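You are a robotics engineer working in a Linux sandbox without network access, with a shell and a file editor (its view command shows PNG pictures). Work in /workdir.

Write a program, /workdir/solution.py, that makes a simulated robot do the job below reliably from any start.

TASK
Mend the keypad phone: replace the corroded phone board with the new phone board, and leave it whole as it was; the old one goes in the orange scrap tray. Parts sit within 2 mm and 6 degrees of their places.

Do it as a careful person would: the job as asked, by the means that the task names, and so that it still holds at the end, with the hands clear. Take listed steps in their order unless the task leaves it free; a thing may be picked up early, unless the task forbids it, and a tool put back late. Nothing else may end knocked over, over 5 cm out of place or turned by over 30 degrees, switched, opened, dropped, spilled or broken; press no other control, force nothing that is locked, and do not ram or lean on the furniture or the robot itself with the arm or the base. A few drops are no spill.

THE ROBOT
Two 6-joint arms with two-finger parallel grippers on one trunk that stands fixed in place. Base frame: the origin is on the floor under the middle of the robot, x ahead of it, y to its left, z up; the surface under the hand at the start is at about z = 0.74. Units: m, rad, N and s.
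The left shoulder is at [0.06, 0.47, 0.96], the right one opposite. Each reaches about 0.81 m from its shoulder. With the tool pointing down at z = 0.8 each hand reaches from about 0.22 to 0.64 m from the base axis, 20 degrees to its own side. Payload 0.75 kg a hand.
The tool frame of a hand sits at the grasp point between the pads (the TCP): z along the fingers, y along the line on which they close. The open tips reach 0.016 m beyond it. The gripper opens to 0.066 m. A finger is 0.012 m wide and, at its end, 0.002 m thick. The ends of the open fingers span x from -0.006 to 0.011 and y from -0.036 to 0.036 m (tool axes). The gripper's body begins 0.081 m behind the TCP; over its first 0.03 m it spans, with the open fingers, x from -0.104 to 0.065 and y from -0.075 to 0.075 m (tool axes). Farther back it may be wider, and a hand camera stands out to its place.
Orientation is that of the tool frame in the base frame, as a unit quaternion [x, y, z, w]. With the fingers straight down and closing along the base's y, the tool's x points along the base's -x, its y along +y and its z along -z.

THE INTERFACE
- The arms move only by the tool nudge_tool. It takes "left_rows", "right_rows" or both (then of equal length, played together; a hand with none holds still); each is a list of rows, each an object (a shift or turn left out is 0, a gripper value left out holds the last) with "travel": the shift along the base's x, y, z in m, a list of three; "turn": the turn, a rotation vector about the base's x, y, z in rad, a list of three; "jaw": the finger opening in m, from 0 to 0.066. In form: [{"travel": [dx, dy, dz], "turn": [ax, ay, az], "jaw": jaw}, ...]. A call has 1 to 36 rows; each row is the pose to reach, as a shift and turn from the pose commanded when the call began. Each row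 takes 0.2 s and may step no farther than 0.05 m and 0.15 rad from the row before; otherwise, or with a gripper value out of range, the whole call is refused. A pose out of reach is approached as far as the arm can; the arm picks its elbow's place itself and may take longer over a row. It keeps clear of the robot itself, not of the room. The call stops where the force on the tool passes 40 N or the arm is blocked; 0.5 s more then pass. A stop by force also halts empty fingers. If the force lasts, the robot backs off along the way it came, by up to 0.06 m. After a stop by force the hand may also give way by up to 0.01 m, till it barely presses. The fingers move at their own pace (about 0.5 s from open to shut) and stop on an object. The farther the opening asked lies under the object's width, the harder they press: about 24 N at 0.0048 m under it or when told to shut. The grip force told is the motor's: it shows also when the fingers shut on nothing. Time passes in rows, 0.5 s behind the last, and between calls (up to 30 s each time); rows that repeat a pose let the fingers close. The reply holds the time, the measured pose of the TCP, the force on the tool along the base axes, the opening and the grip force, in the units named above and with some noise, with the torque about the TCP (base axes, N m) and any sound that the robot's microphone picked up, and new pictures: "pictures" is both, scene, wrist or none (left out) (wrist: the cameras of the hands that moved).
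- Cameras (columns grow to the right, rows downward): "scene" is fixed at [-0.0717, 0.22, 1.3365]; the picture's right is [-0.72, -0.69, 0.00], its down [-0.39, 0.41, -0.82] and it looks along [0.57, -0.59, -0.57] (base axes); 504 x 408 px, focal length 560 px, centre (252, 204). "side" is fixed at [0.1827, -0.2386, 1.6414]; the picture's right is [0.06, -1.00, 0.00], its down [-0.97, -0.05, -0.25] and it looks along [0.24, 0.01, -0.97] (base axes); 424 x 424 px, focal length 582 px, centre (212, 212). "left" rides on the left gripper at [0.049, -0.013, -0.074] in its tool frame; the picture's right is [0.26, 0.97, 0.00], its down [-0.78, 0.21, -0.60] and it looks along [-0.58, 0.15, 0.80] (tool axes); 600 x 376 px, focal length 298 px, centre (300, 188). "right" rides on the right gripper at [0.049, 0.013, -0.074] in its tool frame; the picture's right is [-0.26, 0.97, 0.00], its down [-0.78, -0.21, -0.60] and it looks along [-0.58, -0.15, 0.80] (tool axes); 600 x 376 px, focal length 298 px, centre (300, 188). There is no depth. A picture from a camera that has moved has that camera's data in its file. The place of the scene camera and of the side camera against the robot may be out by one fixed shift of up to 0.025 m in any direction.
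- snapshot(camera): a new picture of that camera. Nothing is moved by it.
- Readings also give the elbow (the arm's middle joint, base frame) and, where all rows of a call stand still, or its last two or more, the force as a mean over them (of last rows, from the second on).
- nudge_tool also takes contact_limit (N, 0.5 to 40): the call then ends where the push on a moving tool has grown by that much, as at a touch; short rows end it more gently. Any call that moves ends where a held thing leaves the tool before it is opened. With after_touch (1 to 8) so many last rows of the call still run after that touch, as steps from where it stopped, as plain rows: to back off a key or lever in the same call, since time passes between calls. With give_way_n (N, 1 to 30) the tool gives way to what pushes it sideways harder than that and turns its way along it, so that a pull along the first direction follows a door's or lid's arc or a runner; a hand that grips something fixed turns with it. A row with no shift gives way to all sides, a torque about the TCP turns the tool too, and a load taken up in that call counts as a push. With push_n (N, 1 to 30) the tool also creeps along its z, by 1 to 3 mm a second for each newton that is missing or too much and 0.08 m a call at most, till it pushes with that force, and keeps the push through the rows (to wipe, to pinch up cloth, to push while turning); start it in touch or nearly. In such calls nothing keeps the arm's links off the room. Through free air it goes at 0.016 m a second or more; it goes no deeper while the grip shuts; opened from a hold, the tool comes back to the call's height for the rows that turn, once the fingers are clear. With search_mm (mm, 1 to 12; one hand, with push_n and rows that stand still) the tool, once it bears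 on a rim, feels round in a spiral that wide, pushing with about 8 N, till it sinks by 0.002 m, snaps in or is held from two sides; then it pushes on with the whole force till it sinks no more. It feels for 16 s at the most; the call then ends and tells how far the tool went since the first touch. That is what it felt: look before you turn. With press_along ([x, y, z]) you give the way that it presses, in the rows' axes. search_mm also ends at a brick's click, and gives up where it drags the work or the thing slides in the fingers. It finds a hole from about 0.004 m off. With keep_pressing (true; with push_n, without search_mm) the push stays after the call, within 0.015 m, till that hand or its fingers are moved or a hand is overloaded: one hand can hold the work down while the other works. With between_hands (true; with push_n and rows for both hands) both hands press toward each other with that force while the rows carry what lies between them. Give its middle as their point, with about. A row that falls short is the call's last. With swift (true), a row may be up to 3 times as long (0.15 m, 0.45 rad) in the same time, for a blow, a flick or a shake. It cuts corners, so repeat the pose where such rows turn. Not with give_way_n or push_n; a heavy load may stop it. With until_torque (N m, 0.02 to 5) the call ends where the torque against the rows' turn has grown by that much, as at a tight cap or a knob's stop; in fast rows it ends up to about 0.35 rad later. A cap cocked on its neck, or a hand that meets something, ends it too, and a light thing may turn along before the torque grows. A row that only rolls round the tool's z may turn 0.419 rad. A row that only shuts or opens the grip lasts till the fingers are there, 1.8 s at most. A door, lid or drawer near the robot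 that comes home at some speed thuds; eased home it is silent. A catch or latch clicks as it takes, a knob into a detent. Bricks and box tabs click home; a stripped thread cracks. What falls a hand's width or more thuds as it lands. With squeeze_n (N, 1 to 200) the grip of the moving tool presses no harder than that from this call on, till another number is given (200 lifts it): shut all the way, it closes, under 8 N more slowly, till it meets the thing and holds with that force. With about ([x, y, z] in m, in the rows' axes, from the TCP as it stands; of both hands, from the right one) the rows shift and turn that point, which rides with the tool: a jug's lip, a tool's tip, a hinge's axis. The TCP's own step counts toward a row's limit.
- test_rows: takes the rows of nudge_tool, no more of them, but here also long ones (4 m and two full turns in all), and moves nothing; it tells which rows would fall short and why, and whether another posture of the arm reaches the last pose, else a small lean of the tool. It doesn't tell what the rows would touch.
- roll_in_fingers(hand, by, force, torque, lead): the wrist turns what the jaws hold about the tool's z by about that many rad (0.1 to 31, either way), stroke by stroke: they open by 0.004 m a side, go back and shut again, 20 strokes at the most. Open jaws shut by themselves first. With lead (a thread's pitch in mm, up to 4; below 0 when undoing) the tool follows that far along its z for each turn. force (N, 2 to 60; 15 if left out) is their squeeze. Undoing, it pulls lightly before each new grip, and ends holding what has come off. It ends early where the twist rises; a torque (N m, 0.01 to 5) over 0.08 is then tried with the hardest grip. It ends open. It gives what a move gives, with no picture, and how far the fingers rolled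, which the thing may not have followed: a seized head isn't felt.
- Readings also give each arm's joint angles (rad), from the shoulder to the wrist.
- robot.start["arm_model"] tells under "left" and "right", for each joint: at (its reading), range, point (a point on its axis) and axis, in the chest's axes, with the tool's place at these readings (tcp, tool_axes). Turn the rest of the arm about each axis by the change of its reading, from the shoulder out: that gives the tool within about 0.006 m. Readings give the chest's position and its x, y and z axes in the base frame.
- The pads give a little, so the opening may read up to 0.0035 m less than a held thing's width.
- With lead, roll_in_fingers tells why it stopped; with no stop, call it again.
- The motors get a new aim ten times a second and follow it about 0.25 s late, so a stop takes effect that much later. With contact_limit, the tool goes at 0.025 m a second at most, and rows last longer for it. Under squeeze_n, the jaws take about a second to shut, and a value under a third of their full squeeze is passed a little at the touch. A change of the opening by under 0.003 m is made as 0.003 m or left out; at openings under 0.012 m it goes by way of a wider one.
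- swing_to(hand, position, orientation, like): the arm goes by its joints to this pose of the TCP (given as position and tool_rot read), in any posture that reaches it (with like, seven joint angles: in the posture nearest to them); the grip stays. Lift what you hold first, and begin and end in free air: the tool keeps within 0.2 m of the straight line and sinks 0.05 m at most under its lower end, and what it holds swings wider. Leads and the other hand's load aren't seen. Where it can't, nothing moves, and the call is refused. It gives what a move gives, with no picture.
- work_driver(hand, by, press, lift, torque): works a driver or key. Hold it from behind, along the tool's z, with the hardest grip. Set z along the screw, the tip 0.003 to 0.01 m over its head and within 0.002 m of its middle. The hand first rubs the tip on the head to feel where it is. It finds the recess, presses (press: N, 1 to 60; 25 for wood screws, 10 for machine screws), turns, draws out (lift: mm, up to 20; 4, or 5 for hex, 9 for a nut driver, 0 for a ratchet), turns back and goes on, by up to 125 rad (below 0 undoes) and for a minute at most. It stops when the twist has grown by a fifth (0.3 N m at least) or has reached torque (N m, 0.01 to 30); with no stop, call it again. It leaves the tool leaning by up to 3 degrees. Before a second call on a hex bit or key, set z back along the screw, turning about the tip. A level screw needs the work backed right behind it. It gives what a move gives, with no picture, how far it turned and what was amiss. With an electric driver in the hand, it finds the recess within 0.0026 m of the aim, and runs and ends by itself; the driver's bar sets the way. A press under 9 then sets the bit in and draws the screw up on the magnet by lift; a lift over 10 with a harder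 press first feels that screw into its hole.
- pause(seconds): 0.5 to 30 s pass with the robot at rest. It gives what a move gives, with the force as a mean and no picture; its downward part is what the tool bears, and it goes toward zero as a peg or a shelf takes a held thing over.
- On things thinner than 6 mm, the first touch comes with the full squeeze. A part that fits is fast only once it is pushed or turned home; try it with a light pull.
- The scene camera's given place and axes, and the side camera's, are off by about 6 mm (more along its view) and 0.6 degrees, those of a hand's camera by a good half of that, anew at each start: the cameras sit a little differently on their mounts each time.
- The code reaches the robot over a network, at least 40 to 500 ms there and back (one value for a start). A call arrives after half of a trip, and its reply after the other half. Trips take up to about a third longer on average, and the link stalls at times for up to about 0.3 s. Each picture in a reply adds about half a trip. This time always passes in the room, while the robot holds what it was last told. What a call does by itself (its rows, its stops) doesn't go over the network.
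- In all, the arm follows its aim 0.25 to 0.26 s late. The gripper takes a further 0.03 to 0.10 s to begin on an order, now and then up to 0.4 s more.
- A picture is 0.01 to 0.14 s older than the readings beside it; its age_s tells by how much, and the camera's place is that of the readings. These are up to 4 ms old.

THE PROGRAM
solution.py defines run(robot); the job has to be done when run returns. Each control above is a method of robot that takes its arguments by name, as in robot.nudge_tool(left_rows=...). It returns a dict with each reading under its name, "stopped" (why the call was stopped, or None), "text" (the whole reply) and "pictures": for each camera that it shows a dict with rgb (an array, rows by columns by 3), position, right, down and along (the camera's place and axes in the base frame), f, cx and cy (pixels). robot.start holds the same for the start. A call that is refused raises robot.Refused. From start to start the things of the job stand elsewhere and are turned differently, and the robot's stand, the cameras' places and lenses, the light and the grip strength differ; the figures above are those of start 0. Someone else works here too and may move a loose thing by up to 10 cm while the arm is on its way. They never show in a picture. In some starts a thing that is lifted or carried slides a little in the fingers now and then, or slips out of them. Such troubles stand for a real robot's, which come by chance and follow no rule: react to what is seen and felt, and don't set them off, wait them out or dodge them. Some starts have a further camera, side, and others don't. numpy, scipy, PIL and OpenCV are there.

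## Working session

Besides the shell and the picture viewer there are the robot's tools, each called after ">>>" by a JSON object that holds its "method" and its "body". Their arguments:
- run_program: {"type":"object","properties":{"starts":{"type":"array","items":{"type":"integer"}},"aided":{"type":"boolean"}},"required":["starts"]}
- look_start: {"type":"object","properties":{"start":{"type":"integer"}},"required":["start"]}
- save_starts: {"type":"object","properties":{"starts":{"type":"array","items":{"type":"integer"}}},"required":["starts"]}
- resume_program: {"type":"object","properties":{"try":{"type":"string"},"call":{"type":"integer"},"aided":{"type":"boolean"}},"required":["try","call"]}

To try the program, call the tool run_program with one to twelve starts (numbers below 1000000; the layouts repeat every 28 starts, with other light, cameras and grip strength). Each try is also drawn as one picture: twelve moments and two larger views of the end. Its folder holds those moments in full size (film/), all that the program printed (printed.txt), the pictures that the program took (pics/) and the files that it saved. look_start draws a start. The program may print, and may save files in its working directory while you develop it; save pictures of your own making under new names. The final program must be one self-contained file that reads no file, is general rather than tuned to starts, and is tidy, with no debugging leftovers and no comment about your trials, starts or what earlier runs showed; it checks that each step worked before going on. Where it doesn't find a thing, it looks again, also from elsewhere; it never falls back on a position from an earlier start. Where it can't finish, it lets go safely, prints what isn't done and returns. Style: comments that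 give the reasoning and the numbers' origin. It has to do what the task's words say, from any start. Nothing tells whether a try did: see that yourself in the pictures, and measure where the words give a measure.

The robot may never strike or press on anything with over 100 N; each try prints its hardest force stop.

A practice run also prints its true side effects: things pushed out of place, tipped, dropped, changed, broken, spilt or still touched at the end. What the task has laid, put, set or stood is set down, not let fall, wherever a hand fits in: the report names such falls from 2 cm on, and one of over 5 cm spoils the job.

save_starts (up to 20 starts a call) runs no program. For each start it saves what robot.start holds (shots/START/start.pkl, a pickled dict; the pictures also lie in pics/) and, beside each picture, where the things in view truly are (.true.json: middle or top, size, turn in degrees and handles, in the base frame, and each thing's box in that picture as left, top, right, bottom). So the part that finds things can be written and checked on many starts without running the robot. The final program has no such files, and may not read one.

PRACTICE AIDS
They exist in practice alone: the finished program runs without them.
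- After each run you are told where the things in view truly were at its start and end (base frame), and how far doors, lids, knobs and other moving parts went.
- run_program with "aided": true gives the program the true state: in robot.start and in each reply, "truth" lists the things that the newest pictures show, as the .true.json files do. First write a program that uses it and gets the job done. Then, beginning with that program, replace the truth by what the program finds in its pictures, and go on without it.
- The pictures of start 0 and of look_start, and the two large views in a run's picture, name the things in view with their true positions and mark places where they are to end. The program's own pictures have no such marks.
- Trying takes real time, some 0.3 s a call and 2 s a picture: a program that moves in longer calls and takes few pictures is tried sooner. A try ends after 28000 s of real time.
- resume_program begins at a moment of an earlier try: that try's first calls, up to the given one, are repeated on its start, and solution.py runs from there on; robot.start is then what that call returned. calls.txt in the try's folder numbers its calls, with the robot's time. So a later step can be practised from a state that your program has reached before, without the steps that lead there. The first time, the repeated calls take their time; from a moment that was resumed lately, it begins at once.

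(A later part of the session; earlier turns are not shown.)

>>> {"method": "run_program", "body": {"starts": [184,193,194,195,196,197,198,199,200,212,218,223]}}

```text
start 184: the program ran to its end; ended at 760 s after 546 calls; force stops 0; side effects: none; picture: runs/071_start184/film.png
truly, at the start (base frame, m): new phone board middle [0.429, -0.146, 0.755], turned -90.0 degrees; small phone screen middle [0.517, -0.245, 0.782], turned -90.0 degrees; black keypad middle [0.468, -0.245, 0.783], turned -90.0 degrees; red front cover middle [0.495, -0.245, 0.78], turned -90.0 degrees; scrap top [0.495, -0.05, 0.744], turned -90.0 degrees; woofer middle [0.365, 0.105, 0.756], turned -90.0 degrees; woofer middle [0.455, 0.105, 0.756], turned -90.0 degrees; orange scrap tray middle [0.495, -0.05, 0.751], turned -90.0 degrees; blue board rest middle [0.428, -0.146, 0.746], turned -90.0 degrees; tweeter middle [0.54, 0.105, 0.752], turned -90.0 degrees; grey front panel middle [0.455, 0.197, 0.748], turned -90.0 degrees; grey parts rest middle [0.48, -0.35, 0.746], turned -90.0 degrees; phone holder middle [0.495, -0.245, 0.762], turned -90.0 degrees; green parts rest middle [0.48, -0.425, 0.746], turned -90.0 degrees; phone leaflet middle [0.673, -0.218, 0.887], turned -88.0 degrees; brown speaker cabinet middle [0.455, 0.3, 0.771], turned -90.0 degrees
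truly, at the end (base frame, m): new phone board middle [0.497, -0.245, 0.779], turned -90.0 degrees; small phone screen middle [0.517, -0.245, 0.782], turned -90.0 degrees; black keypad middle [0.468, -0.245, 0.783], turned -90.0 degrees; red front cover middle [0.495, -0.245, 0.78], turned -90.0 degrees; corroded phone board middle [0.497, -0.053, 0.747], turned -90.0 degrees; scrap top [0.495, -0.053, 0.744], turned -89.0 degrees; phone holder middle [0.495, -0.245, 0.762], turned -90.0 degrees; phone leaflet middle [0.673, -0.218, 0.887], turned -88.0 degrees; grey parts rest middle [0.48, -0.35, 0.746], turned -90.0 degrees; blue board rest middle [0.428, -0.146, 0.746], turned -90.0 degrees; green parts rest middle [0.48, -0.425, 0.746], turned -90.0 degrees; orange scrap tray middle [0.495, -0.053, 0.751], turned -89.0 degrees; woofer middle [0.365, 0.105, 0.756], turned -90.0 degrees; brown speaker cabinet middle [0.455, 0.3, 0.771], turned -90.0 degrees; grey front panel middle [0.455, 0.197, 0.748], turned -90.0 degrees; woofer middle [0.455, 0.105, 0.756], turned -90.0 degrees
The phone is mended and the old board is in the tray.
calls 546 pics 97 654s

start 193: the program ran to its end; ended at 641 s after 548 calls; force stops 0; side effects: none; picture: runs/071_start193/film.png
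truly, at the start (base frame, m): new phone board middle [0.429, -0.147, 0.755], turned -93.0 degrees; small phone screen middle [0.467, -0.245, 0.782], turned -90.0 degrees; black keypad middle [0.418, -0.245, 0.783], turned -90.0 degrees; red front cover middle [0.445, -0.245, 0.78], turned -90.0 degrees; scrap top [0.445, -0.05, 0.744], turned -90.0 degrees; woofer middle [0.315, 0.105, 0.756], turned -90.0 degrees; woofer middle [0.405, 0.105, 0.756], turned -90.0 degrees; orange scrap tray middle [0.445, -0.05, 0.751], turned -90.0 degrees; blue board rest middle [0.428, -0.147, 0.746], turned -93.0 degrees; green parts rest middle [0.43, -0.425, 0.746], turned -90.0 degrees; grey parts rest middle [0.43, -0.35, 0.746], turned -90.0 degrees; tweeter middle [0.49, 0.105, 0.752], turned -90.0 degrees; grey front panel middle [0.405, 0.197, 0.748], turned -90.0 degrees; phone holder middle [0.445, -0.245, 0.762], turned -90.0 degrees; phone leaflet middle [0.62, -0.25, 0.887], turned -89.0 degrees; brown speaker cabinet middle [0.405, 0.3, 0.771], turned -90.0 degrees
truly, at the end (base frame, m): new phone board middle [0.446, -0.245, 0.779], turned -90.0 degrees; small phone screen middle [0.467, -0.245, 0.782], turned -90.0 degrees; black keypad middle [0.418, -0.246, 0.783], turned -90.0 degrees; red front cover middle [0.445, -0.245, 0.78], turned -90.0 degrees; corroded phone board middle [0.445, -0.051, 0.747], turned -90.0 degrees; scrap top [0.445, -0.051, 0.744], turned -90.0 degrees; phone holder middle [0.445, -0.245, 0.762], turned -90.0 degrees; phone leaflet middle [0.62, -0.25, 0.887], turned -89.0 degrees; blue board rest middle [0.428, -0.147, 0.746], turned -93.0 degrees; grey parts rest middle [0.43, -0.35, 0.746], turned -90.0 degrees; green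 parts rest middle [0.43, -0.425, 0.746], turned -90.0 degrees; orange scrap tray middle [0.445, -0.051, 0.751], turned -90.0 degrees; woofer middle [0.315, 0.105, 0.756], turned -90.0 degrees; brown speaker cabinet middle [0.405, 0.3, 0.771], turned -90.0 degrees; grey front panel middle [0.405, 0.197, 0.748], turned -90.0 degrees; woofer middle [0.405, 0.105, 0.756], turned -90.0 degrees
The phone is mended and the old board is in the tray.
calls 548 pics 100 535s

start 194: the program ran to its end; ended at 818 s after 549 calls; force stops 0; side effects: none; picture: runs/071_start194/film.png
truly, at the start (base frame, m): new phone board middle [0.471, -0.147, 0.755], turned -102.0 degrees; small phone screen middle [0.467, -0.245, 0.782], turned -90.0 degrees; black keypad middle [0.418, -0.245, 0.783], turned -90.0 degrees; red front cover middle [0.445, -0.245, 0.78], turned -90.0 degrees; scrap top [0.445, -0.05, 0.744], turned -90.0 degrees; woofer middle [0.315, 0.105, 0.756], turned -90.0 degrees; woofer middle [0.405, 0.105, 0.756], turned -90.0 degrees; grey parts rest middle [0.43, -0.35, 0.746], turned -90.0 degrees; green parts rest middle [0.43, -0.425, 0.746], turned -90.0 degrees; orange scrap tray middle [0.445, -0.05, 0.751], turned -90.0 degrees; phone holder middle [0.445, -0.245, 0.762], turned -90.0 degrees; grey front panel middle [0.405, 0.197, 0.748], turned -90.0 degrees; tweeter middle [0.49, 0.105, 0.752], turned -90.0 degrees; blue board rest middle [0.47, -0.147, 0.746], turned -102.0 degrees; phone leaflet middle [0.629, -0.235, 0.887], turned -92.0 degrees; brown speaker cabinet middle [0.405, 0.3, 0.771], turned -90.0 degrees
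truly, at the end (base frame, m): new phone board middle [0.447, -0.245, 0.779], turned -90.0 degrees; small phone screen middle [0.467, -0.244, 0.782], turned -90.0 degrees; black keypad middle [0.418, -0.245, 0.783], turned -90.0 degrees; red front cover middle [0.445, -0.245, 0.78], turned -90.0 degrees; corroded phone board middle [0.446, -0.05, 0.747], turned -89.0 degrees; scrap top [0.445, -0.05, 0.744], turned -90.0 degrees; phone holder middle [0.445, -0.245, 0.762], turned -90.0 degrees; blue board rest middle [0.47, -0.147, 0.746], turned -102.0 degrees; phone leaflet middle [0.629, -0.235, 0.887], turned -92.0 degrees; grey parts rest middle [0.43, -0.35, 0.746], turned -90.0 degrees; green parts rest middle [0.43, -0.425, 0.746], turned -90.0 degrees; orange scrap tray middle [0.445, -0.05, 0.751], turned -90.0 degrees; woofer middle [0.315, 0.105, 0.756], turned -90.0 degrees; brown speaker cabinet middle [0.405, 0.3, 0.771], turned -90.0 degrees; grey front panel middle [0.405, 0.197, 0.748], turned -90.0 degrees; woofer middle [0.405, 0.105, 0.756], turned -90.0 degrees
The phone is mended and the old board is in the tray.
calls 549 pics 101 714s

start 195: the program ran to its end; ended at 799 s after 588 calls; force stops 0; side effects: none; picture: runs/071_start195/film.png
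truly, at the start (base frame, m): new phone board middle [0.489, -0.145, 0.755], turned -85.0 degrees; small phone screen middle [0.517, -0.245, 0.782], turned -90.0 degrees; black keypad middle [0.468, -0.245, 0.783], turned -90.0 degrees; red front cover middle [0.495, -0.245, 0.78], turned -90.0 degrees; scrap top [0.487, -0.043, 0.744], turned -95.0 degrees; woofer middle [0.365, 0.105, 0.756], turned -90.0 degrees; woofer middle [0.455, 0.105, 0.756], turned -90.0 degrees; orange scrap tray middle [0.487, -0.043, 0.751], turned -95.0 degrees; blue board rest middle [0.488, -0.145, 0.746], turned -85.0 degrees; grey parts rest middle [0.48, -0.35, 0.746], turned -90.0 degrees; tweeter middle [0.54, 0.105, 0.752], turned -90.0 degrees; phone holder middle [0.495, -0.245, 0.762], turned -90.0 degrees; grey front panel middle [0.455, 0.197, 0.748], turned -90.0 degrees; green parts rest middle [0.48, -0.425, 0.746], turned -90.0 degrees; brown speaker cabinet middle [0.455, 0.3, 0.771], turned -90.0 degrees; phone leaflet middle [0.683, -0.213, 0.887], turned -89.0 degrees
truly, at the end (base frame, m): new phone board middle [0.497, -0.245, 0.779], turned -90.0 degrees; small phone screen middle [0.518, -0.244, 0.782], turned -90.0 degrees; black keypad middle [0.467, -0.245, 0.783], turned -90.0 degrees; red front cover middle [0.495, -0.245, 0.78], turned -90.0 degrees; corroded phone board middle [0.491, -0.044, 0.747], turned -94.0 degrees; scrap top [0.486, -0.044, 0.744], turned -94.0 degrees; phone holder middle [0.495, -0.245, 0.762], turned -90.0 degrees; blue board rest middle [0.488, -0.145, 0.746], turned -85.0 degrees; grey parts rest middle [0.48, -0.35, 0.746], turned -90.0 degrees; phone leaflet middle [0.683, -0.213, 0.887], turned -89.0 degrees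; green parts rest middle [0.48, -0.425, 0.746], turned -90.0 degrees; orange scrap tray middle [0.486, -0.044, 0.751], turned -94.0 degrees; woofer middle [0.365, 0.105, 0.756], turned -90.0 degrees; brown speaker cabinet middle [0.455, 0.3, 0.771], turned -90.0 degrees; grey front panel middle [0.455, 0.197, 0.748], turned -90.0 degrees; woofer middle [0.455, 0.105, 0.756], turned -90.0 degrees
The phone is mended and the old board is in the tray.
calls 588 pics 104 691s

start 196: the program ran to its end; ended at 714 s after 561 calls; force stops 0; side effects: none; picture: runs/071_start196/film.png
truly, at the start (base frame, m): new phone board middle [0.441, -0.15, 0.755], turned -89.0 degrees; small phone screen middle [0.467, -0.245, 0.782], turned -90.0 degrees; black keypad middle [0.418, -0.245, 0.783], turned -90.0 degrees; red front cover middle [0.445, -0.245, 0.78], turned -90.0 degrees; scrap top [0.445, -0.05, 0.744], turned -90.0 degrees; woofer middle [0.315, 0.105, 0.756], turned -90.0 degrees; orange scrap tray middle [0.445, -0.05, 0.751], turned -90.0 degrees; woofer middle [0.405, 0.105, 0.756], turned -90.0 degrees; blue board rest middle [0.44, -0.15, 0.746], turned -89.0 degrees; tweeter middle [0.49, 0.105, 0.752], turned -90.0 degrees; grey front panel middle [0.405, 0.197, 0.748], turned -90.0 degrees; phone holder middle [0.445, -0.245, 0.762], turned -90.0 degrees; grey parts rest middle [0.43, -0.35, 0.746], turned -90.0 degrees; green parts rest middle [0.43, -0.425, 0.746], turned -90.0 degrees; phone leaflet middle [0.625, -0.273, 0.887], turned -88.0 degrees; brown speaker cabinet middle [0.405, 0.3, 0.771], turned -90.0 degrees
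truly, at the end (base frame, m): new phone board middle [0.446, -0.245, 0.779], turned -90.0 degrees; small phone screen middle [0.467, -0.244, 0.782], turned -90.0 degrees; black keypad middle [0.417, -0.245, 0.783], turned -90.0 degrees; red front cover middle [0.445, -0.245, 0.78], turned -90.0 degrees; corroded phone board middle [0.449, -0.045, 0.747], turned -89.0 degrees; scrap top [0.445, -0.047, 0.744], turned -90.0 degrees; phone holder middle [0.445, -0.245, 0.762], turned -90.0 degrees; blue board rest middle [0.44, -0.15, 0.746], turned -89.0 degrees; phone leaflet middle [0.625, -0.273, 0.887], turned -88.0 degrees; grey parts rest middle [0.43, -0.35, 0.746], turned -90.0 degrees; green parts rest middle [0.43, -0.425, 0.746], turned -90.0 degrees; orange scrap tray middle [0.445, -0.047, 0.751], turned -90.0 degrees; woofer middle [0.315, 0.105, 0.756], turned -90.0 degrees; brown speaker cabinet middle [0.405, 0.3, 0.771], turned -90.0 degrees; grey front panel middle [0.405, 0.197, 0.748], turned -90.0 degrees; woofer middle [0.405, 0.105, 0.756], turned -90.0 degrees
The phone is mended and the old board is in the tray.
calls 561 pics 98 624s

start 197: the program ran to its end; ended at 753 s after 657 calls; force stops 0; side effects: none; picture: runs/071_start197/film.png
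truly, at the start (base frame, m): new phone board middle [0.511, -0.149, 0.755], turned -85.0 degrees; small phone screen middle [0.517, -0.245, 0.782], turned -90.0 degrees; black keypad middle [0.468, -0.245, 0.783], turned -90.0 degrees; red front cover middle [0.495, -0.245, 0.78], turned -90.0 degrees; scrap top [0.495, -0.05, 0.744], turned -90.0 degrees; woofer middle [0.365, 0.105, 0.756], turned -90.0 degrees; woofer middle [0.455, 0.105, 0.756], turned -90.0 degrees; green parts rest middle [0.48, -0.425, 0.746], turned -90.0 degrees; grey parts rest middle [0.48, -0.35, 0.746], turned -90.0 degrees; orange scrap tray middle [0.495, -0.05, 0.751], turned -90.0 degrees; phone holder middle [0.495, -0.245, 0.762], turned -90.0 degrees; tweeter middle [0.54, 0.105, 0.752], turned -90.0 degrees; grey front panel middle [0.455, 0.197, 0.748], turned -90.0 degrees; blue board rest middle [0.51, -0.149, 0.746], turned -85.0 degrees; phone leaflet middle [0.674, -0.244, 0.887], turned -91.0 degrees; brown speaker cabinet middle [0.455, 0.3, 0.771], turned -90.0 degrees
truly, at the end (base frame, m): new phone board middle [0.497, -0.245, 0.779], turned -90.0 degrees; small phone screen middle [0.517, -0.245, 0.782], turned -90.0 degrees; black keypad middle [0.468, -0.245, 0.783], turned -90.0 degrees; red front cover middle [0.495, -0.245, 0.78], turned -90.0 degrees; corroded phone board middle [0.496, -0.051, 0.747], turned -90.0 degrees; scrap top [0.495, -0.051, 0.744], turned -90.0 degrees; phone holder middle [0.495, -0.245, 0.762], turned -90.0 degrees; phone leaflet middle [0.674, -0.244, 0.887], turned -91.0 degrees; blue board rest middle [0.51, -0.149, 0.746], turned -85.0 degrees; grey parts rest middle [0.48, -0.35, 0.746], turned -90.0 degrees; green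 parts rest middle [0.48, -0.425, 0.746], turned -90.0 degrees; orange scrap tray middle [0.495, -0.051, 0.751], turned -90.0 degrees; woofer middle [0.365, 0.105, 0.756], turned -90.0 degrees; brown speaker cabinet middle [0.455, 0.3, 0.771], turned -90.0 degrees; grey front panel middle [0.455, 0.197, 0.748], turned -90.0 degrees; woofer middle [0.455, 0.105, 0.756], turned -90.0 degrees
The phone is mended and the old board is in the tray.
calls 657 pics 100 678s

start 198: the program ran to its end; ended at 708 s after 565 calls; force stops 0; side effects: none; picture: runs/071_start198/film.png
truly, at the start (base frame, m): new phone board middle [0.442, -0.144, 0.755], turned -87.0 degrees; small phone screen middle [0.467, -0.245, 0.782], turned -90.0 degrees; black keypad middle [0.418, -0.245, 0.783], turned -90.0 degrees; red front cover middle [0.445, -0.245, 0.78], turned -90.0 degrees; scrap top [0.457, -0.056, 0.744], turned -81.0 degrees; woofer middle [0.315, 0.105, 0.756], turned -90.0 degrees; woofer middle [0.405, 0.105, 0.756], turned -90.0 degrees; orange scrap tray middle [0.457, -0.056, 0.751], turned -81.0 degrees; blue board rest middle [0.441, -0.144, 0.746], turned -87.0 degrees; tweeter middle [0.49, 0.105, 0.752], turned -90.0 degrees; grey front panel middle [0.405, 0.197, 0.748], turned -90.0 degrees; green parts rest middle [0.43, -0.425, 0.746], turned -90.0 degrees; grey parts rest middle [0.43, -0.35, 0.746], turned -90.0 degrees; phone holder middle [0.445, -0.245, 0.762], turned -90.0 degrees; phone leaflet middle [0.619, -0.243, 0.887], turned -89.0 degrees; brown speaker cabinet middle [0.405, 0.3, 0.771], turned -90.0 degrees
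truly, at the end (base frame, m): new phone board middle [0.447, -0.245, 0.779], turned -90.0 degrees; small phone screen middle [0.467, -0.245, 0.782], turned -90.0 degrees; black keypad middle [0.418, -0.245, 0.783], turned -90.0 degrees; red front cover middle [0.445, -0.245, 0.78], turned -90.0 degrees; corroded phone board middle [0.457, -0.056, 0.747], turned -80.0 degrees; scrap top [0.457, -0.056, 0.744], turned -81.0 degrees; phone holder middle [0.445, -0.245, 0.762], turned -90.0 degrees; phone leaflet middle [0.619, -0.243, 0.887], turned -89.0 degrees; blue board rest middle [0.441, -0.144, 0.746], turned -87.0 degrees; grey parts rest middle [0.43, -0.35, 0.746], turned -90.0 degrees; green parts rest middle [0.43, -0.425, 0.746], turned -90.0 degrees; orange scrap tray middle [0.457, -0.056, 0.751], turned -81.0 degrees; woofer middle [0.315, 0.105, 0.756], turned -90.0 degrees; brown speaker cabinet middle [0.405, 0.3, 0.771], turned -90.0 degrees; grey front panel middle [0.405, 0.197, 0.748], turned -90.0 degrees; woofer middle [0.405, 0.105, 0.756], turned -90.0 degrees
a move was stopped in row 6 (right hand): the held thing left the tool; the commanded pose
the earpiece has slipped out of the fingers
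The phone is mended and the old board is in the tray.
calls 565 pics 107 609s

start 199: the program ran to its end; ended at 658 s after 543 calls; force stops 0; side effects: none; picture: runs/071_start199/film.png
truly, at the start (base frame, m): new phone board middle [0.466, -0.139, 0.755], turned -79.0 degrees; small phone screen middle [0.517, -0.245, 0.782], turned -90.0 degrees; black keypad middle [0.468, -0.245, 0.783], turned -90.0 degrees; red front cover middle [0.495, -0.245, 0.78], turned -90.0 degrees; scrap top [0.495, -0.05, 0.744], turned -90.0 degrees; woofer middle [0.365, 0.105, 0.756], turned -90.0 degrees; woofer middle [0.455, 0.105, 0.756], turned -90.0 degrees; orange scrap tray middle [0.495, -0.05, 0.751], turned -90.0 degrees; blue board rest middle [0.465, -0.139, 0.746], turned -79.0 degrees; grey parts rest middle [0.48, -0.35, 0.746], turned -90.0 degrees; tweeter middle [0.54, 0.105, 0.752], turned -90.0 degrees; grey front panel middle [0.455, 0.197, 0.748], turned -90.0 degrees; green parts rest middle [0.48, -0.425, 0.746], turned -90.0 degrees; phone holder middle [0.495, -0.245, 0.762], turned -90.0 degrees; brown speaker cabinet middle [0.455, 0.3, 0.771], turned -90.0 degrees; phone leaflet middle [0.679, -0.238, 0.887], turned -92.0 degrees
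truly, at the end (base frame, m): new phone board middle [0.497, -0.245, 0.779], turned -90.0 degrees; small phone screen middle [0.517, -0.245, 0.782], turned -90.0 degrees; black keypad middle [0.468, -0.245, 0.783], turned -90.0 degrees; red front cover middle [0.495, -0.245, 0.78], turned -90.0 degrees; corroded phone board middle [0.497, -0.053, 0.747], turned -90.0 degrees; scrap top [0.495, -0.051, 0.744], turned -90.0 degrees; phone holder middle [0.495, -0.245, 0.762], turned -90.0 degrees; phone leaflet middle [0.679, -0.238, 0.887], turned -92.0 degrees; grey parts rest middle [0.48, -0.35, 0.746], turned -90.0 degrees; blue board rest middle [0.465, -0.139, 0.746], turned -79.0 degrees; green parts rest middle [0.48, -0.425, 0.746], turned -90.0 degrees; orange scrap tray middle [0.495, -0.051, 0.751], turned -90.0 degrees; woofer middle [0.365, 0.105, 0.756], turned -90.0 degrees; brown speaker cabinet middle [0.455, 0.3, 0.771], turned -90.0 degrees; grey front panel middle [0.455, 0.197, 0.748], turned -90.0 degrees; woofer middle [0.455, 0.105, 0.756], turned -90.0 degrees
The phone is mended and the old board is in the tray.
calls 543 pics 101 557s

start 200: the program ran to its end; ended at 802 s after 643 calls; force stops 0; side effects: none; picture: runs/071_start200/film.png
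truly, at the start (base frame, m): new phone board middle [0.418, -0.128, 0.755], turned -92.0 degrees; small phone screen middle [0.467, -0.245, 0.782], turned -90.0 degrees; black keypad middle [0.418, -0.245, 0.783], turned -90.0 degrees; red front cover middle [0.445, -0.245, 0.78], turned -90.0 degrees; scrap top [0.445, -0.05, 0.744], turned -90.0 degrees; orange scrap tray middle [0.445, -0.05, 0.751], turned -90.0 degrees; woofer middle [0.315, 0.105, 0.756], turned -90.0 degrees; woofer middle [0.405, 0.105, 0.756], turned -90.0 degrees; blue board rest middle [0.417, -0.128, 0.746], turned -92.0 degrees; tweeter middle [0.49, 0.105, 0.752], turned -90.0 degrees; grey front panel middle [0.405, 0.197, 0.748], turned -90.0 degrees; phone holder middle [0.445, -0.245, 0.762], turned -90.0 degrees; phone leaflet middle [0.611, -0.217, 0.887], turned -90.0 degrees; grey parts rest middle [0.43, -0.35, 0.746], turned -90.0 degrees; green parts rest middle [0.43, -0.425, 0.746], turned -90.0 degrees; brown speaker cabinet middle [0.405, 0.3, 0.771], turned -90.0 degrees
truly, at the end (base frame, m): new phone board middle [0.446, -0.245, 0.779], turned -89.0 degrees; small phone screen middle [0.467, -0.244, 0.782], turned -89.0 degrees; black keypad middle [0.418, -0.245, 0.783], turned -90.0 degrees; red front cover middle [0.445, -0.245, 0.78], turned -90.0 degrees; corroded phone board middle [0.445, -0.048, 0.747], turned -89.0 degrees; scrap top [0.445, -0.048, 0.744], turned -90.0 degrees; phone holder middle [0.445, -0.245, 0.762], turned -90.0 degrees; phone leaflet middle [0.611, -0.217, 0.887], turned -90.0 degrees; grey parts rest middle [0.43, -0.35, 0.746], turned -90.0 degrees; blue board rest middle [0.417, -0.128, 0.746], turned -92.0 degrees;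 green parts rest middle [0.43, -0.425, 0.746], turned -90.0 degrees; orange scrap tray middle [0.445, -0.048, 0.751], turned -90.0 degrees; woofer middle [0.315, 0.105, 0.756], turned -90.0 degrees; brown speaker cabinet middle [0.405, 0.3, 0.771], turned -90.0 degrees; grey front panel middle [0.405, 0.197, 0.748], turned -90.0 degrees; woofer middle [0.405, 0.105, 0.756], turned -90.0 degrees
the earpiece is not seen under the fingers
The phone is mended and the old board is in the tray.
calls 643 pics 111 661s

start 212: the program ran to its end; ended at 844 s after 559 calls; force stops 0; side effects: none; picture: runs/071_start212/film.png
truly, at the start (base frame, m): new phone board middle [0.429, -0.146, 0.755], turned -90.0 degrees; small phone screen middle [0.517, -0.245, 0.782], turned -90.0 degrees; black keypad middle [0.468, -0.245, 0.783], turned -90.0 degrees; red front cover middle [0.495, -0.245, 0.78], turned -90.0 degrees; scrap top [0.495, -0.05, 0.744], turned -90.0 degrees; woofer middle [0.365, 0.105, 0.756], turned -90.0 degrees; woofer middle [0.455, 0.105, 0.756], turned -90.0 degrees; orange scrap tray middle [0.495, -0.05, 0.751], turned -90.0 degrees; grey front panel middle [0.455, 0.197, 0.748], turned -90.0 degrees; blue board rest middle [0.428, -0.146, 0.746], turned -90.0 degrees; tweeter middle [0.54, 0.105, 0.752], turned -90.0 degrees; grey parts rest middle [0.48, -0.35, 0.746], turned -90.0 degrees; green parts rest middle [0.48, -0.425, 0.746], turned -90.0 degrees; phone holder middle [0.495, -0.245, 0.762], turned -90.0 degrees; brown speaker cabinet middle [0.455, 0.3, 0.771], turned -90.0 degrees; phone leaflet middle [0.673, -0.218, 0.887], turned -88.0 degrees
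truly, at the end (base frame, m): new phone board middle [0.496, -0.244, 0.779], turned -90.0 degrees; small phone screen middle [0.517, -0.244, 0.782], turned -90.0 degrees; black keypad middle [0.468, -0.245, 0.783], turned -90.0 degrees; red front cover middle [0.495, -0.245, 0.78], turned -90.0 degrees; corroded phone board middle [0.497, -0.053, 0.747], turned -90.0 degrees; scrap top [0.495, -0.052, 0.744], turned -90.0 degrees; phone holder middle [0.495, -0.245, 0.762], turned -90.0 degrees; phone leaflet middle [0.673, -0.218, 0.887], turned -88.0 degrees; grey parts rest middle [0.48, -0.35, 0.746], turned -90.0 degrees; blue board rest middle [0.428, -0.146, 0.746], turned -90.0 degrees; green parts rest middle [0.48, -0.425, 0.746], turned -90.0 degrees; orange scrap tray middle [0.495, -0.052, 0.751], turned -90.0 degrees; woofer middle [0.365, 0.105, 0.756], turned -90.0 degrees; brown speaker cabinet middle [0.455, 0.3, 0.771], turned -90.0 degrees; grey front panel middle [0.455, 0.197, 0.748], turned -90.0 degrees; woofer middle [0.455, 0.105, 0.756], turned -90.0 degrees
The phone is mended and the old board is in the tray.
calls 559 pics 101 711s

start 218: the program ran to its end; ended at 929 s after 613 calls; force stops 0; side effects: none; picture: runs/071_start218/film.png
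truly, at the start (base frame, m): new phone board middle [0.466, -0.143, 0.755], turned -91.0 degrees; small phone screen middle [0.517, -0.245, 0.782], turned -90.0 degrees; black keypad middle [0.468, -0.245, 0.783], turned -90.0 degrees; red front cover middle [0.495, -0.245, 0.78], turned -90.0 degrees; scrap top [0.495, -0.05, 0.744], turned -90.0 degrees; woofer middle [0.365, 0.105, 0.756], turned -90.0 degrees; woofer middle [0.455, 0.105, 0.756], turned -90.0 degrees; orange scrap tray middle [0.495, -0.05, 0.751], turned -90.0 degrees; blue board rest middle [0.465, -0.143, 0.746], turned -91.0 degrees; tweeter middle [0.54, 0.105, 0.752], turned -90.0 degrees; grey front panel middle [0.455, 0.197, 0.748], turned -90.0 degrees; green parts rest middle [0.48, -0.425, 0.746], turned -90.0 degrees; phone holder middle [0.495, -0.245, 0.762], turned -90.0 degrees; grey parts rest middle [0.48, -0.35, 0.746], turned -90.0 degrees; phone leaflet middle [0.682, -0.185, 0.887], turned -91.0 degrees; brown speaker cabinet middle [0.455, 0.3, 0.771], turned -90.0 degrees
truly, at the end (base frame, m): new phone board middle [0.496, -0.245, 0.779], turned -90.0 degrees; small phone screen middle [0.518, -0.245, 0.782], turned -90.0 degrees; black keypad middle [0.468, -0.245, 0.783], turned -90.0 degrees; red front cover middle [0.495, -0.245, 0.78], turned -90.0 degrees; corroded phone board middle [0.498, -0.051, 0.747], turned -90.0 degrees; scrap top [0.495, -0.052, 0.744], turned -90.0 degrees; phone holder middle [0.495, -0.245, 0.762], turned -90.0 degrees; blue board rest middle [0.465, -0.143, 0.746], turned -91.0 degrees; grey parts rest middle [0.48, -0.35, 0.746], turned -90.0 degrees; phone leaflet middle [0.682, -0.185, 0.887], turned -91.0 degrees;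 green parts rest middle [0.48, -0.425, 0.746], turned -90.0 degrees; orange scrap tray middle [0.495, -0.052, 0.751], turned -90.0 degrees; woofer middle [0.365, 0.105, 0.756], turned -90.0 degrees; brown speaker cabinet middle [0.455, 0.3, 0.771], turned -90.0 degrees; grey front panel middle [0.455, 0.197, 0.748], turned -90.0 degrees; woofer middle [0.455, 0.105, 0.756], turned -90.0 degrees
The phone is mended and the old board is in the tray.
calls 613 pics 110 787s

start 223: the program ran to its end; ended at 891 s after 763 calls; force stops 0; side effects: none; picture: runs/071_start223/film.png
truly, at the start (base frame, m): new phone board middle [0.489, -0.145, 0.755], turned -85.0 degrees; small phone screen middle [0.517, -0.245, 0.782], turned -90.0 degrees; black keypad middle [0.468, -0.245, 0.783], turned -90.0 degrees; red front cover middle [0.495, -0.245, 0.78], turned -90.0 degrees; scrap top [0.487, -0.043, 0.744], turned -95.0 degrees; woofer middle [0.365, 0.105, 0.756], turned -90.0 degrees; grey parts rest middle [0.48, -0.35, 0.746], turned -90.0 degrees; phone holder middle [0.495, -0.245, 0.762], turned -90.0 degrees; green parts rest middle [0.48, -0.425, 0.746], turned -90.0 degrees; orange scrap tray middle [0.487, -0.043, 0.751], turned -95.0 degrees; woofer middle [0.455, 0.105, 0.756], turned -90.0 degrees; blue board rest middle [0.488, -0.145, 0.746], turned -85.0 degrees; grey front panel middle [0.455, 0.197, 0.748], turned -90.0 degrees; tweeter middle [0.54, 0.105, 0.752], turned -90.0 degrees; phone leaflet middle [0.683, -0.213, 0.887], turned -89.0 degrees; brown speaker cabinet middle [0.455, 0.3, 0.771], turned -90.0 degrees
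truly, at the end (base frame, m): new phone board middle [0.496, -0.245, 0.779], turned -90.0 degrees; small phone screen middle [0.517, -0.245, 0.782], turned -90.0 degrees; black keypad middle [0.467, -0.246, 0.783], turned -90.0 degrees; red front cover middle [0.495, -0.245, 0.78], turned -90.0 degrees; corroded phone board middle [0.492, -0.044, 0.747], turned -95.0 degrees; scrap top [0.487, -0.044, 0.744], turned -95.0 degrees; phone holder middle [0.495, -0.245, 0.762], turned -90.0 degrees; blue board rest middle [0.488, -0.145, 0.746], turned -85.0 degrees; grey parts rest middle [0.48, -0.35, 0.746], turned -90.0 degrees; phone leaflet middle [0.683, -0.213, 0.887], turned -89.0 degrees; green parts rest middle [0.48, -0.425, 0.746], turned -90.0 degrees; orange scrap tray middle [0.487, -0.044, 0.751], turned -95.0 degrees; woofer middle [0.365, 0.105, 0.756], turned -90.0 degrees; brown speaker cabinet middle [0.455, 0.3, 0.771], turned -90.0 degrees; grey front panel middle [0.455, 0.197, 0.748], turned -90.0 degrees; woofer middle [0.455, 0.105, 0.756], turned -90.0 degrees
a move was stopped in row 4 (right hand): the held thing left the tool; the commanded pose
the keypad has slipped out of the fingers
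a move was stopped in row 4 (right hand): the held thing left the tool; the commanded pose
the keypad has slipped out of the fingers
The phone is mended and the old board is in the tray.
calls 763 pics 139 790s
```

```bash
cd /workdir; for d in runs/071*; do h=$(grep "calibrate phone" $d/out.txt | awk '{printf "%s/%s%s ", $5,$6,($7=="BAD"?"B":"")}'); y=$(grep YAW $d/out.txt); sp=$(grep -m1 "study_pins<fit phone" $d/out.txt | sed 's/.*phone//; s/hand.*//');  pb=$(grep -m1 "push_board<fit phone" $d/out.txt | sed 's/.*phone//; s/hand.*//'); echo "$(basename $d) $h $y  |$sp |$pb"; done; grep -n -B6 -A22 "PRINT" runs/071_start200/out.txt | cut -c1-170 | head -60
```

```text
071_start184 293/0.92 267/0.94    YAW 0.88  | 215 1.00  d [0.1 0.1 -0.2|-0.1 0.1 0.2]  | 329 0.82  d [-0.4 -0.2 0.4|-0.1 0.1 -0.1] 
071_start193 283/0.92 244/0.92    YAW -4.50  | 197 0.99  d [-0.0 -0.7 0.1|-0.1 0.0 0.1]  | 342 0.93  d [-0.4 0.5 0.5|-0.2 0.1 -0.0] 
071_start194 334/0.94 236/0.95    YAW 2.21  | 210 1.00  d [0.0 -1.1 0.1|-0.3 -0.0 -0.3]  | 357 0.94  d [0.3 0.4 0.3|0.1 -0.0 -0.0] 
071_start195 282/0.87 261/0.93    YAW 0.51  | 206 1.00  d [0.0 0.8 0.1|0.1 0.1 0.5]  | 326 0.92  d [-0.6 -0.1 0.4|-0.2 0.1 -0.1] 
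071_start196 347/0.99 273/0.96    YAW -2.25  | 213 0.97  d [0.3 0.2 0.5|-0.1 -0.0 0.0]  | 301 0.91  d [-0.4 -0.3 0.4|-0.1 0.0 -0.1] 
071_start197 257/0.96 178/0.97    YAW 3.94  | 211 0.99  d [-0.1 -0.9 0.2|-0.2 -0.0 -0.4]  | 332 0.95  d [0.0 0.3 -0.1|-0.1 0.0 -0.0] 
071_start198 327/0.98 191/0.96    YAW 7.12  | 222 0.99  d [-0.5 -0.9 -0.1|-0.1 0.0 0.0]  | 396 0.95  d [-0.1 0.6 -0.0|0.1 -0.3 0.2] 
071_start199 317/0.85 255/0.93    YAW -4.30  | 204 0.99  d [-0.1 -0.3 0.5|-0.1 0.0 0.3]  | 343 0.94  d [0.0 -0.1 -0.0|0.0 -0.1 -0.1] 
071_start200 261/0.80 275/0.85    YAW -5.42  | 216 1.00  d [-0.2 -1.0 -0.3|-0.0 -0.0 0.1]  | 367 0.86  d [-0.2 0.4 0.2|-0.1 0.0 -0.1] 
071_start212 309/0.95 265/0.96    YAW 1.04  | 205 0.97  d [0.2 0.0 0.1|-0.0 -0.0 0.2]  | 376 0.96  d [0.1 -0.0 -0.1|0.1 -0.3 -0.0] 
071_start218 267/0.81 275/0.91    YAW 0.22  | 223 0.99  d [-0.1 -0.2 -0.2|-0.1 -0.0 0.3]  | 336 0.88  d [-0.1 0.1 -0.1|-0.1 -0.1 0.0] 
071_start223 268/0.94 268/0.97    YAW 0.69  | 214 0.99  d [0.3 0.5 0.4|0.1 0.1 0.4]  | 329 0.91  d [-0.8 -0.5 0.1|-0.4 0.1 0.0] 
296-    move c379 travel<overlook<locate [1.5 -17.8 -1.7|-0.1 -0.3 -0.1] err [1.9 -1.3 0.7|-0.1 -0.1 -0.0] b 0.1 w 65.9
297-    move c381 travel<visit<locate [-151.9 22.2 -100.7|0.1 0.1 0.6] err [0.3 0.3 0.5|0.6 0.1 0.3] b 0.0 w 65.9
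298-    move c382 travel<visit<locate [-0.3 -0.3 -20.5|-0.6 -0.1 -0.3] err [0.8 -0.6 0.1|-0.1 -0.0 0.2] b 1.3 w 65.9
299-  #64 c383 measure<spot<follow earpiece 48 1.00  d [-0.5 0.7 -0.0|0.0 -0.0 0.0] hand [0.0 -1.9 67.5|0.5 -1.1 0.1] sd [ 0.1s
300-    move c384 grip<pick<fit [-1.1 1.3 -58.7|-0.5 1.1 -0.1] err [-0.7 0.4 0.1|0.2 -0.1 0.0] b 0.2 w 26.1
301-  #65 c385 measure<spot<follow earpiece 0 0.00 BAD d [0.0 0.0 0.0|0.0 0.0 0.0] hand [-0.7 0.4 8.9|0.2 -0.1 0.0] sd [ 0.1s
302:PRINT c385 the earpiece is not seen under the fingers
303-    jaws c387 [0.3 0.3 0.1|-0.0 -0.1 -0.0] w 26.1 g 0.1 b -0.1
304-    move c388 travel<recover [0.0 0.0 58.5|0.0 0.0 0.0] err [-0.8 0.1 -1.1|-0.2 0.4 -0.1] b -1.7 w 26.1
305-    move c389 travel<recover [0.8 -0.1 1.1|0.7 -1.4 0.1] err [1.5 0.8 0.3|-0.1 -0.1 -0.2] b -0.2 w 26.1
306-    move c390 travel<visit<inspect [149.7 -2.9 -0.3|0.1 0.1 -0.4] err [2.5 -0.8 2.1|-0.4 -0.3 -0.3] b -0.7 w 26.1
307-  #66 c391 measure<spot<follow phone 469 0.90  d [-0.4 0.1 0.1|0.1 0.1 -0.1] hand [42.8 -0.7 72.1|-0.5 -0.4 -0.1] sd [ 0.7s
308-  #66 c391 measure<inspect<fit phone 157 0.97  d [-0.0 -0.0 0.0|-0.1 -0.0 -0.0] hand [42.9 -0.7 72.0|-0.4 -0.4 -0.1] sd [ 0.0s
309-  #66 c391 inspect<fit new board 192 0.87  d [-0.6 0.4 -0.1|0.0 -0.1 0.5] hand [48.0 -1.5 35.6|-0.4 -0.2 -0.6] sd [ 0.1s
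310-  #66 c391 inspect<fit screen 115 0.86  d [-0.3 0.1 -0.5|0.7 0.4 -0.3] hand [21.8 -1.1 32.1|-1.1 -0.6 -0.3] sd [ 0.1s
311-  SEATED True free -0.14 screen [-0.3 0.1 -0.5|0.7 0.4 -0.3]
312-    move c392 travel<visit<locate [-153.2 2.4 -2.0|0.4 0.4 0.9] err [-1.2 2.0 -1.1|0.5 -0.0 -0.1] b -0.2 w 26.1
313-  #67 c393 measure<spot<follow earpiece 0 0.00 BAD d [0.0 0.0 0.0|-0.0 -0.0 -0.0] hand [-2.5 1.3 66.4|1.1 -1.1 -0.1] sd [ 0.1s
314-    move c394 travel<overlook<seek_by_change [0.0 0.0 121.1|0.0 0.0 0.0] err [-0.0 0.3 0.9|-0.0 -0.0 0.2] b -1.4 w 26.1
315-    move c395 travel<overlook<seek_by_change [151.3 -23.9 -0.9|-0.5 0.0 -1.0] err [-0.6 -0.9 -0.6|-0.5 -0.3 0.0] b -1.0 w 65.9
316-    settle 1 calls [-2.9 0.4 -1.2|-0.3 -0.1 -0.1] -> [-0.6 0.2 0.7|-0.0 -0.0 -0.1] b -1.1
317-    move c398 travel<seek_by_change<seek [-128.4 98.4 -91.3|0.1 0.2 0.8] err [-0.4 1.4 0.5|0.7 0.4 0.1] b 1.0 w 65.9
318-    move c399 travel<seek_by_change<seek [0.4 -1.4 -20.5|-0.7 -0.4 -0.1] err [-1.2 -0.5 -5.5|-0.1 0.4 -0.0] b 1.1 w 65.9
319-  #69 c400 seek_by_change<seek<visit earpiece 48 1.00  d [-1.2 -1.8 -2.0|0.0 -0.0 0.0] hand [18.3 -3.7 73.5|-0.1 0.4 -0.0] sd [ 0.2s
320-  #69 c400 seek_by_change<seek<visit earpiece 48 1.00  d [-6.2 2.4 -6.3|-0.0 -0.0 -0.1] hand [15.0 -2.9 65.9|-0.1 0.4 0.0] sd [ 0.1s
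321-  #69 c400 seek_by_change<seek<visit earpiece 46 0.96  d [11.0 28.3 -4.4|0.0 -0.0 -91.8] hand [18.3 -20.5 36.9|-0.2 -0.4 -88.2] sd [ 0.2s
322-  #69 c400 measure<spot<land phone 39 1.00  d [-0.0 -0.9 0.2|0.1 0.5 -0.3] hand [-90.4 75.4 73.4|-0.2 -0.1 1.2] sd [ 0.1s
323-  HOLD earpiece 0 [] first 6.7 best 13.2 [-107.4 78.5 1.6|-0.1 -0.5 1.2] yaw 180 lean 0
324-    move c401 travel<visit<locate [-17.6 3.5 -4.5|0.1 -0.4 0.0] err [-1.6 -0.2 -4.4|-0.5 0.7 0.1] b -0.2 w 65.9
--
524-    press c638 [0.2 0.1 -0.1|0.1 -0.0 0.0] b 14.9
525-   !! 639 snap None
526-    press c639 [-0.7 -0.6 -0.9|-0.1 0.2 0.0] b 16.8
527-    move c640 snap_home [0.0 0.0 15.0|0.0 0.0 0.0] err [-0.8 0.0 -0.7|0.0 0.0 0.0] b -1.6 w 2.3
528-    move c642 travel<withdraw [0.0 0.0 68.5|0.0 0.0 0.0] err [-0.2 0.2 0.4|-0.1 0.1 -0.0] b -1.3 w 2.3
529-    move c643 travel<withdraw [0.2 -0.2 -0.4|0.1 -0.1 0.0] err [0.8 0.9 0.5|0.1 -0.1 0.0] b 0.2 w 2.3
530:PRINT c643 The phone is mended and the old board is in the tray.
531:PRINT c643 calls 643 pics 111 661s
```

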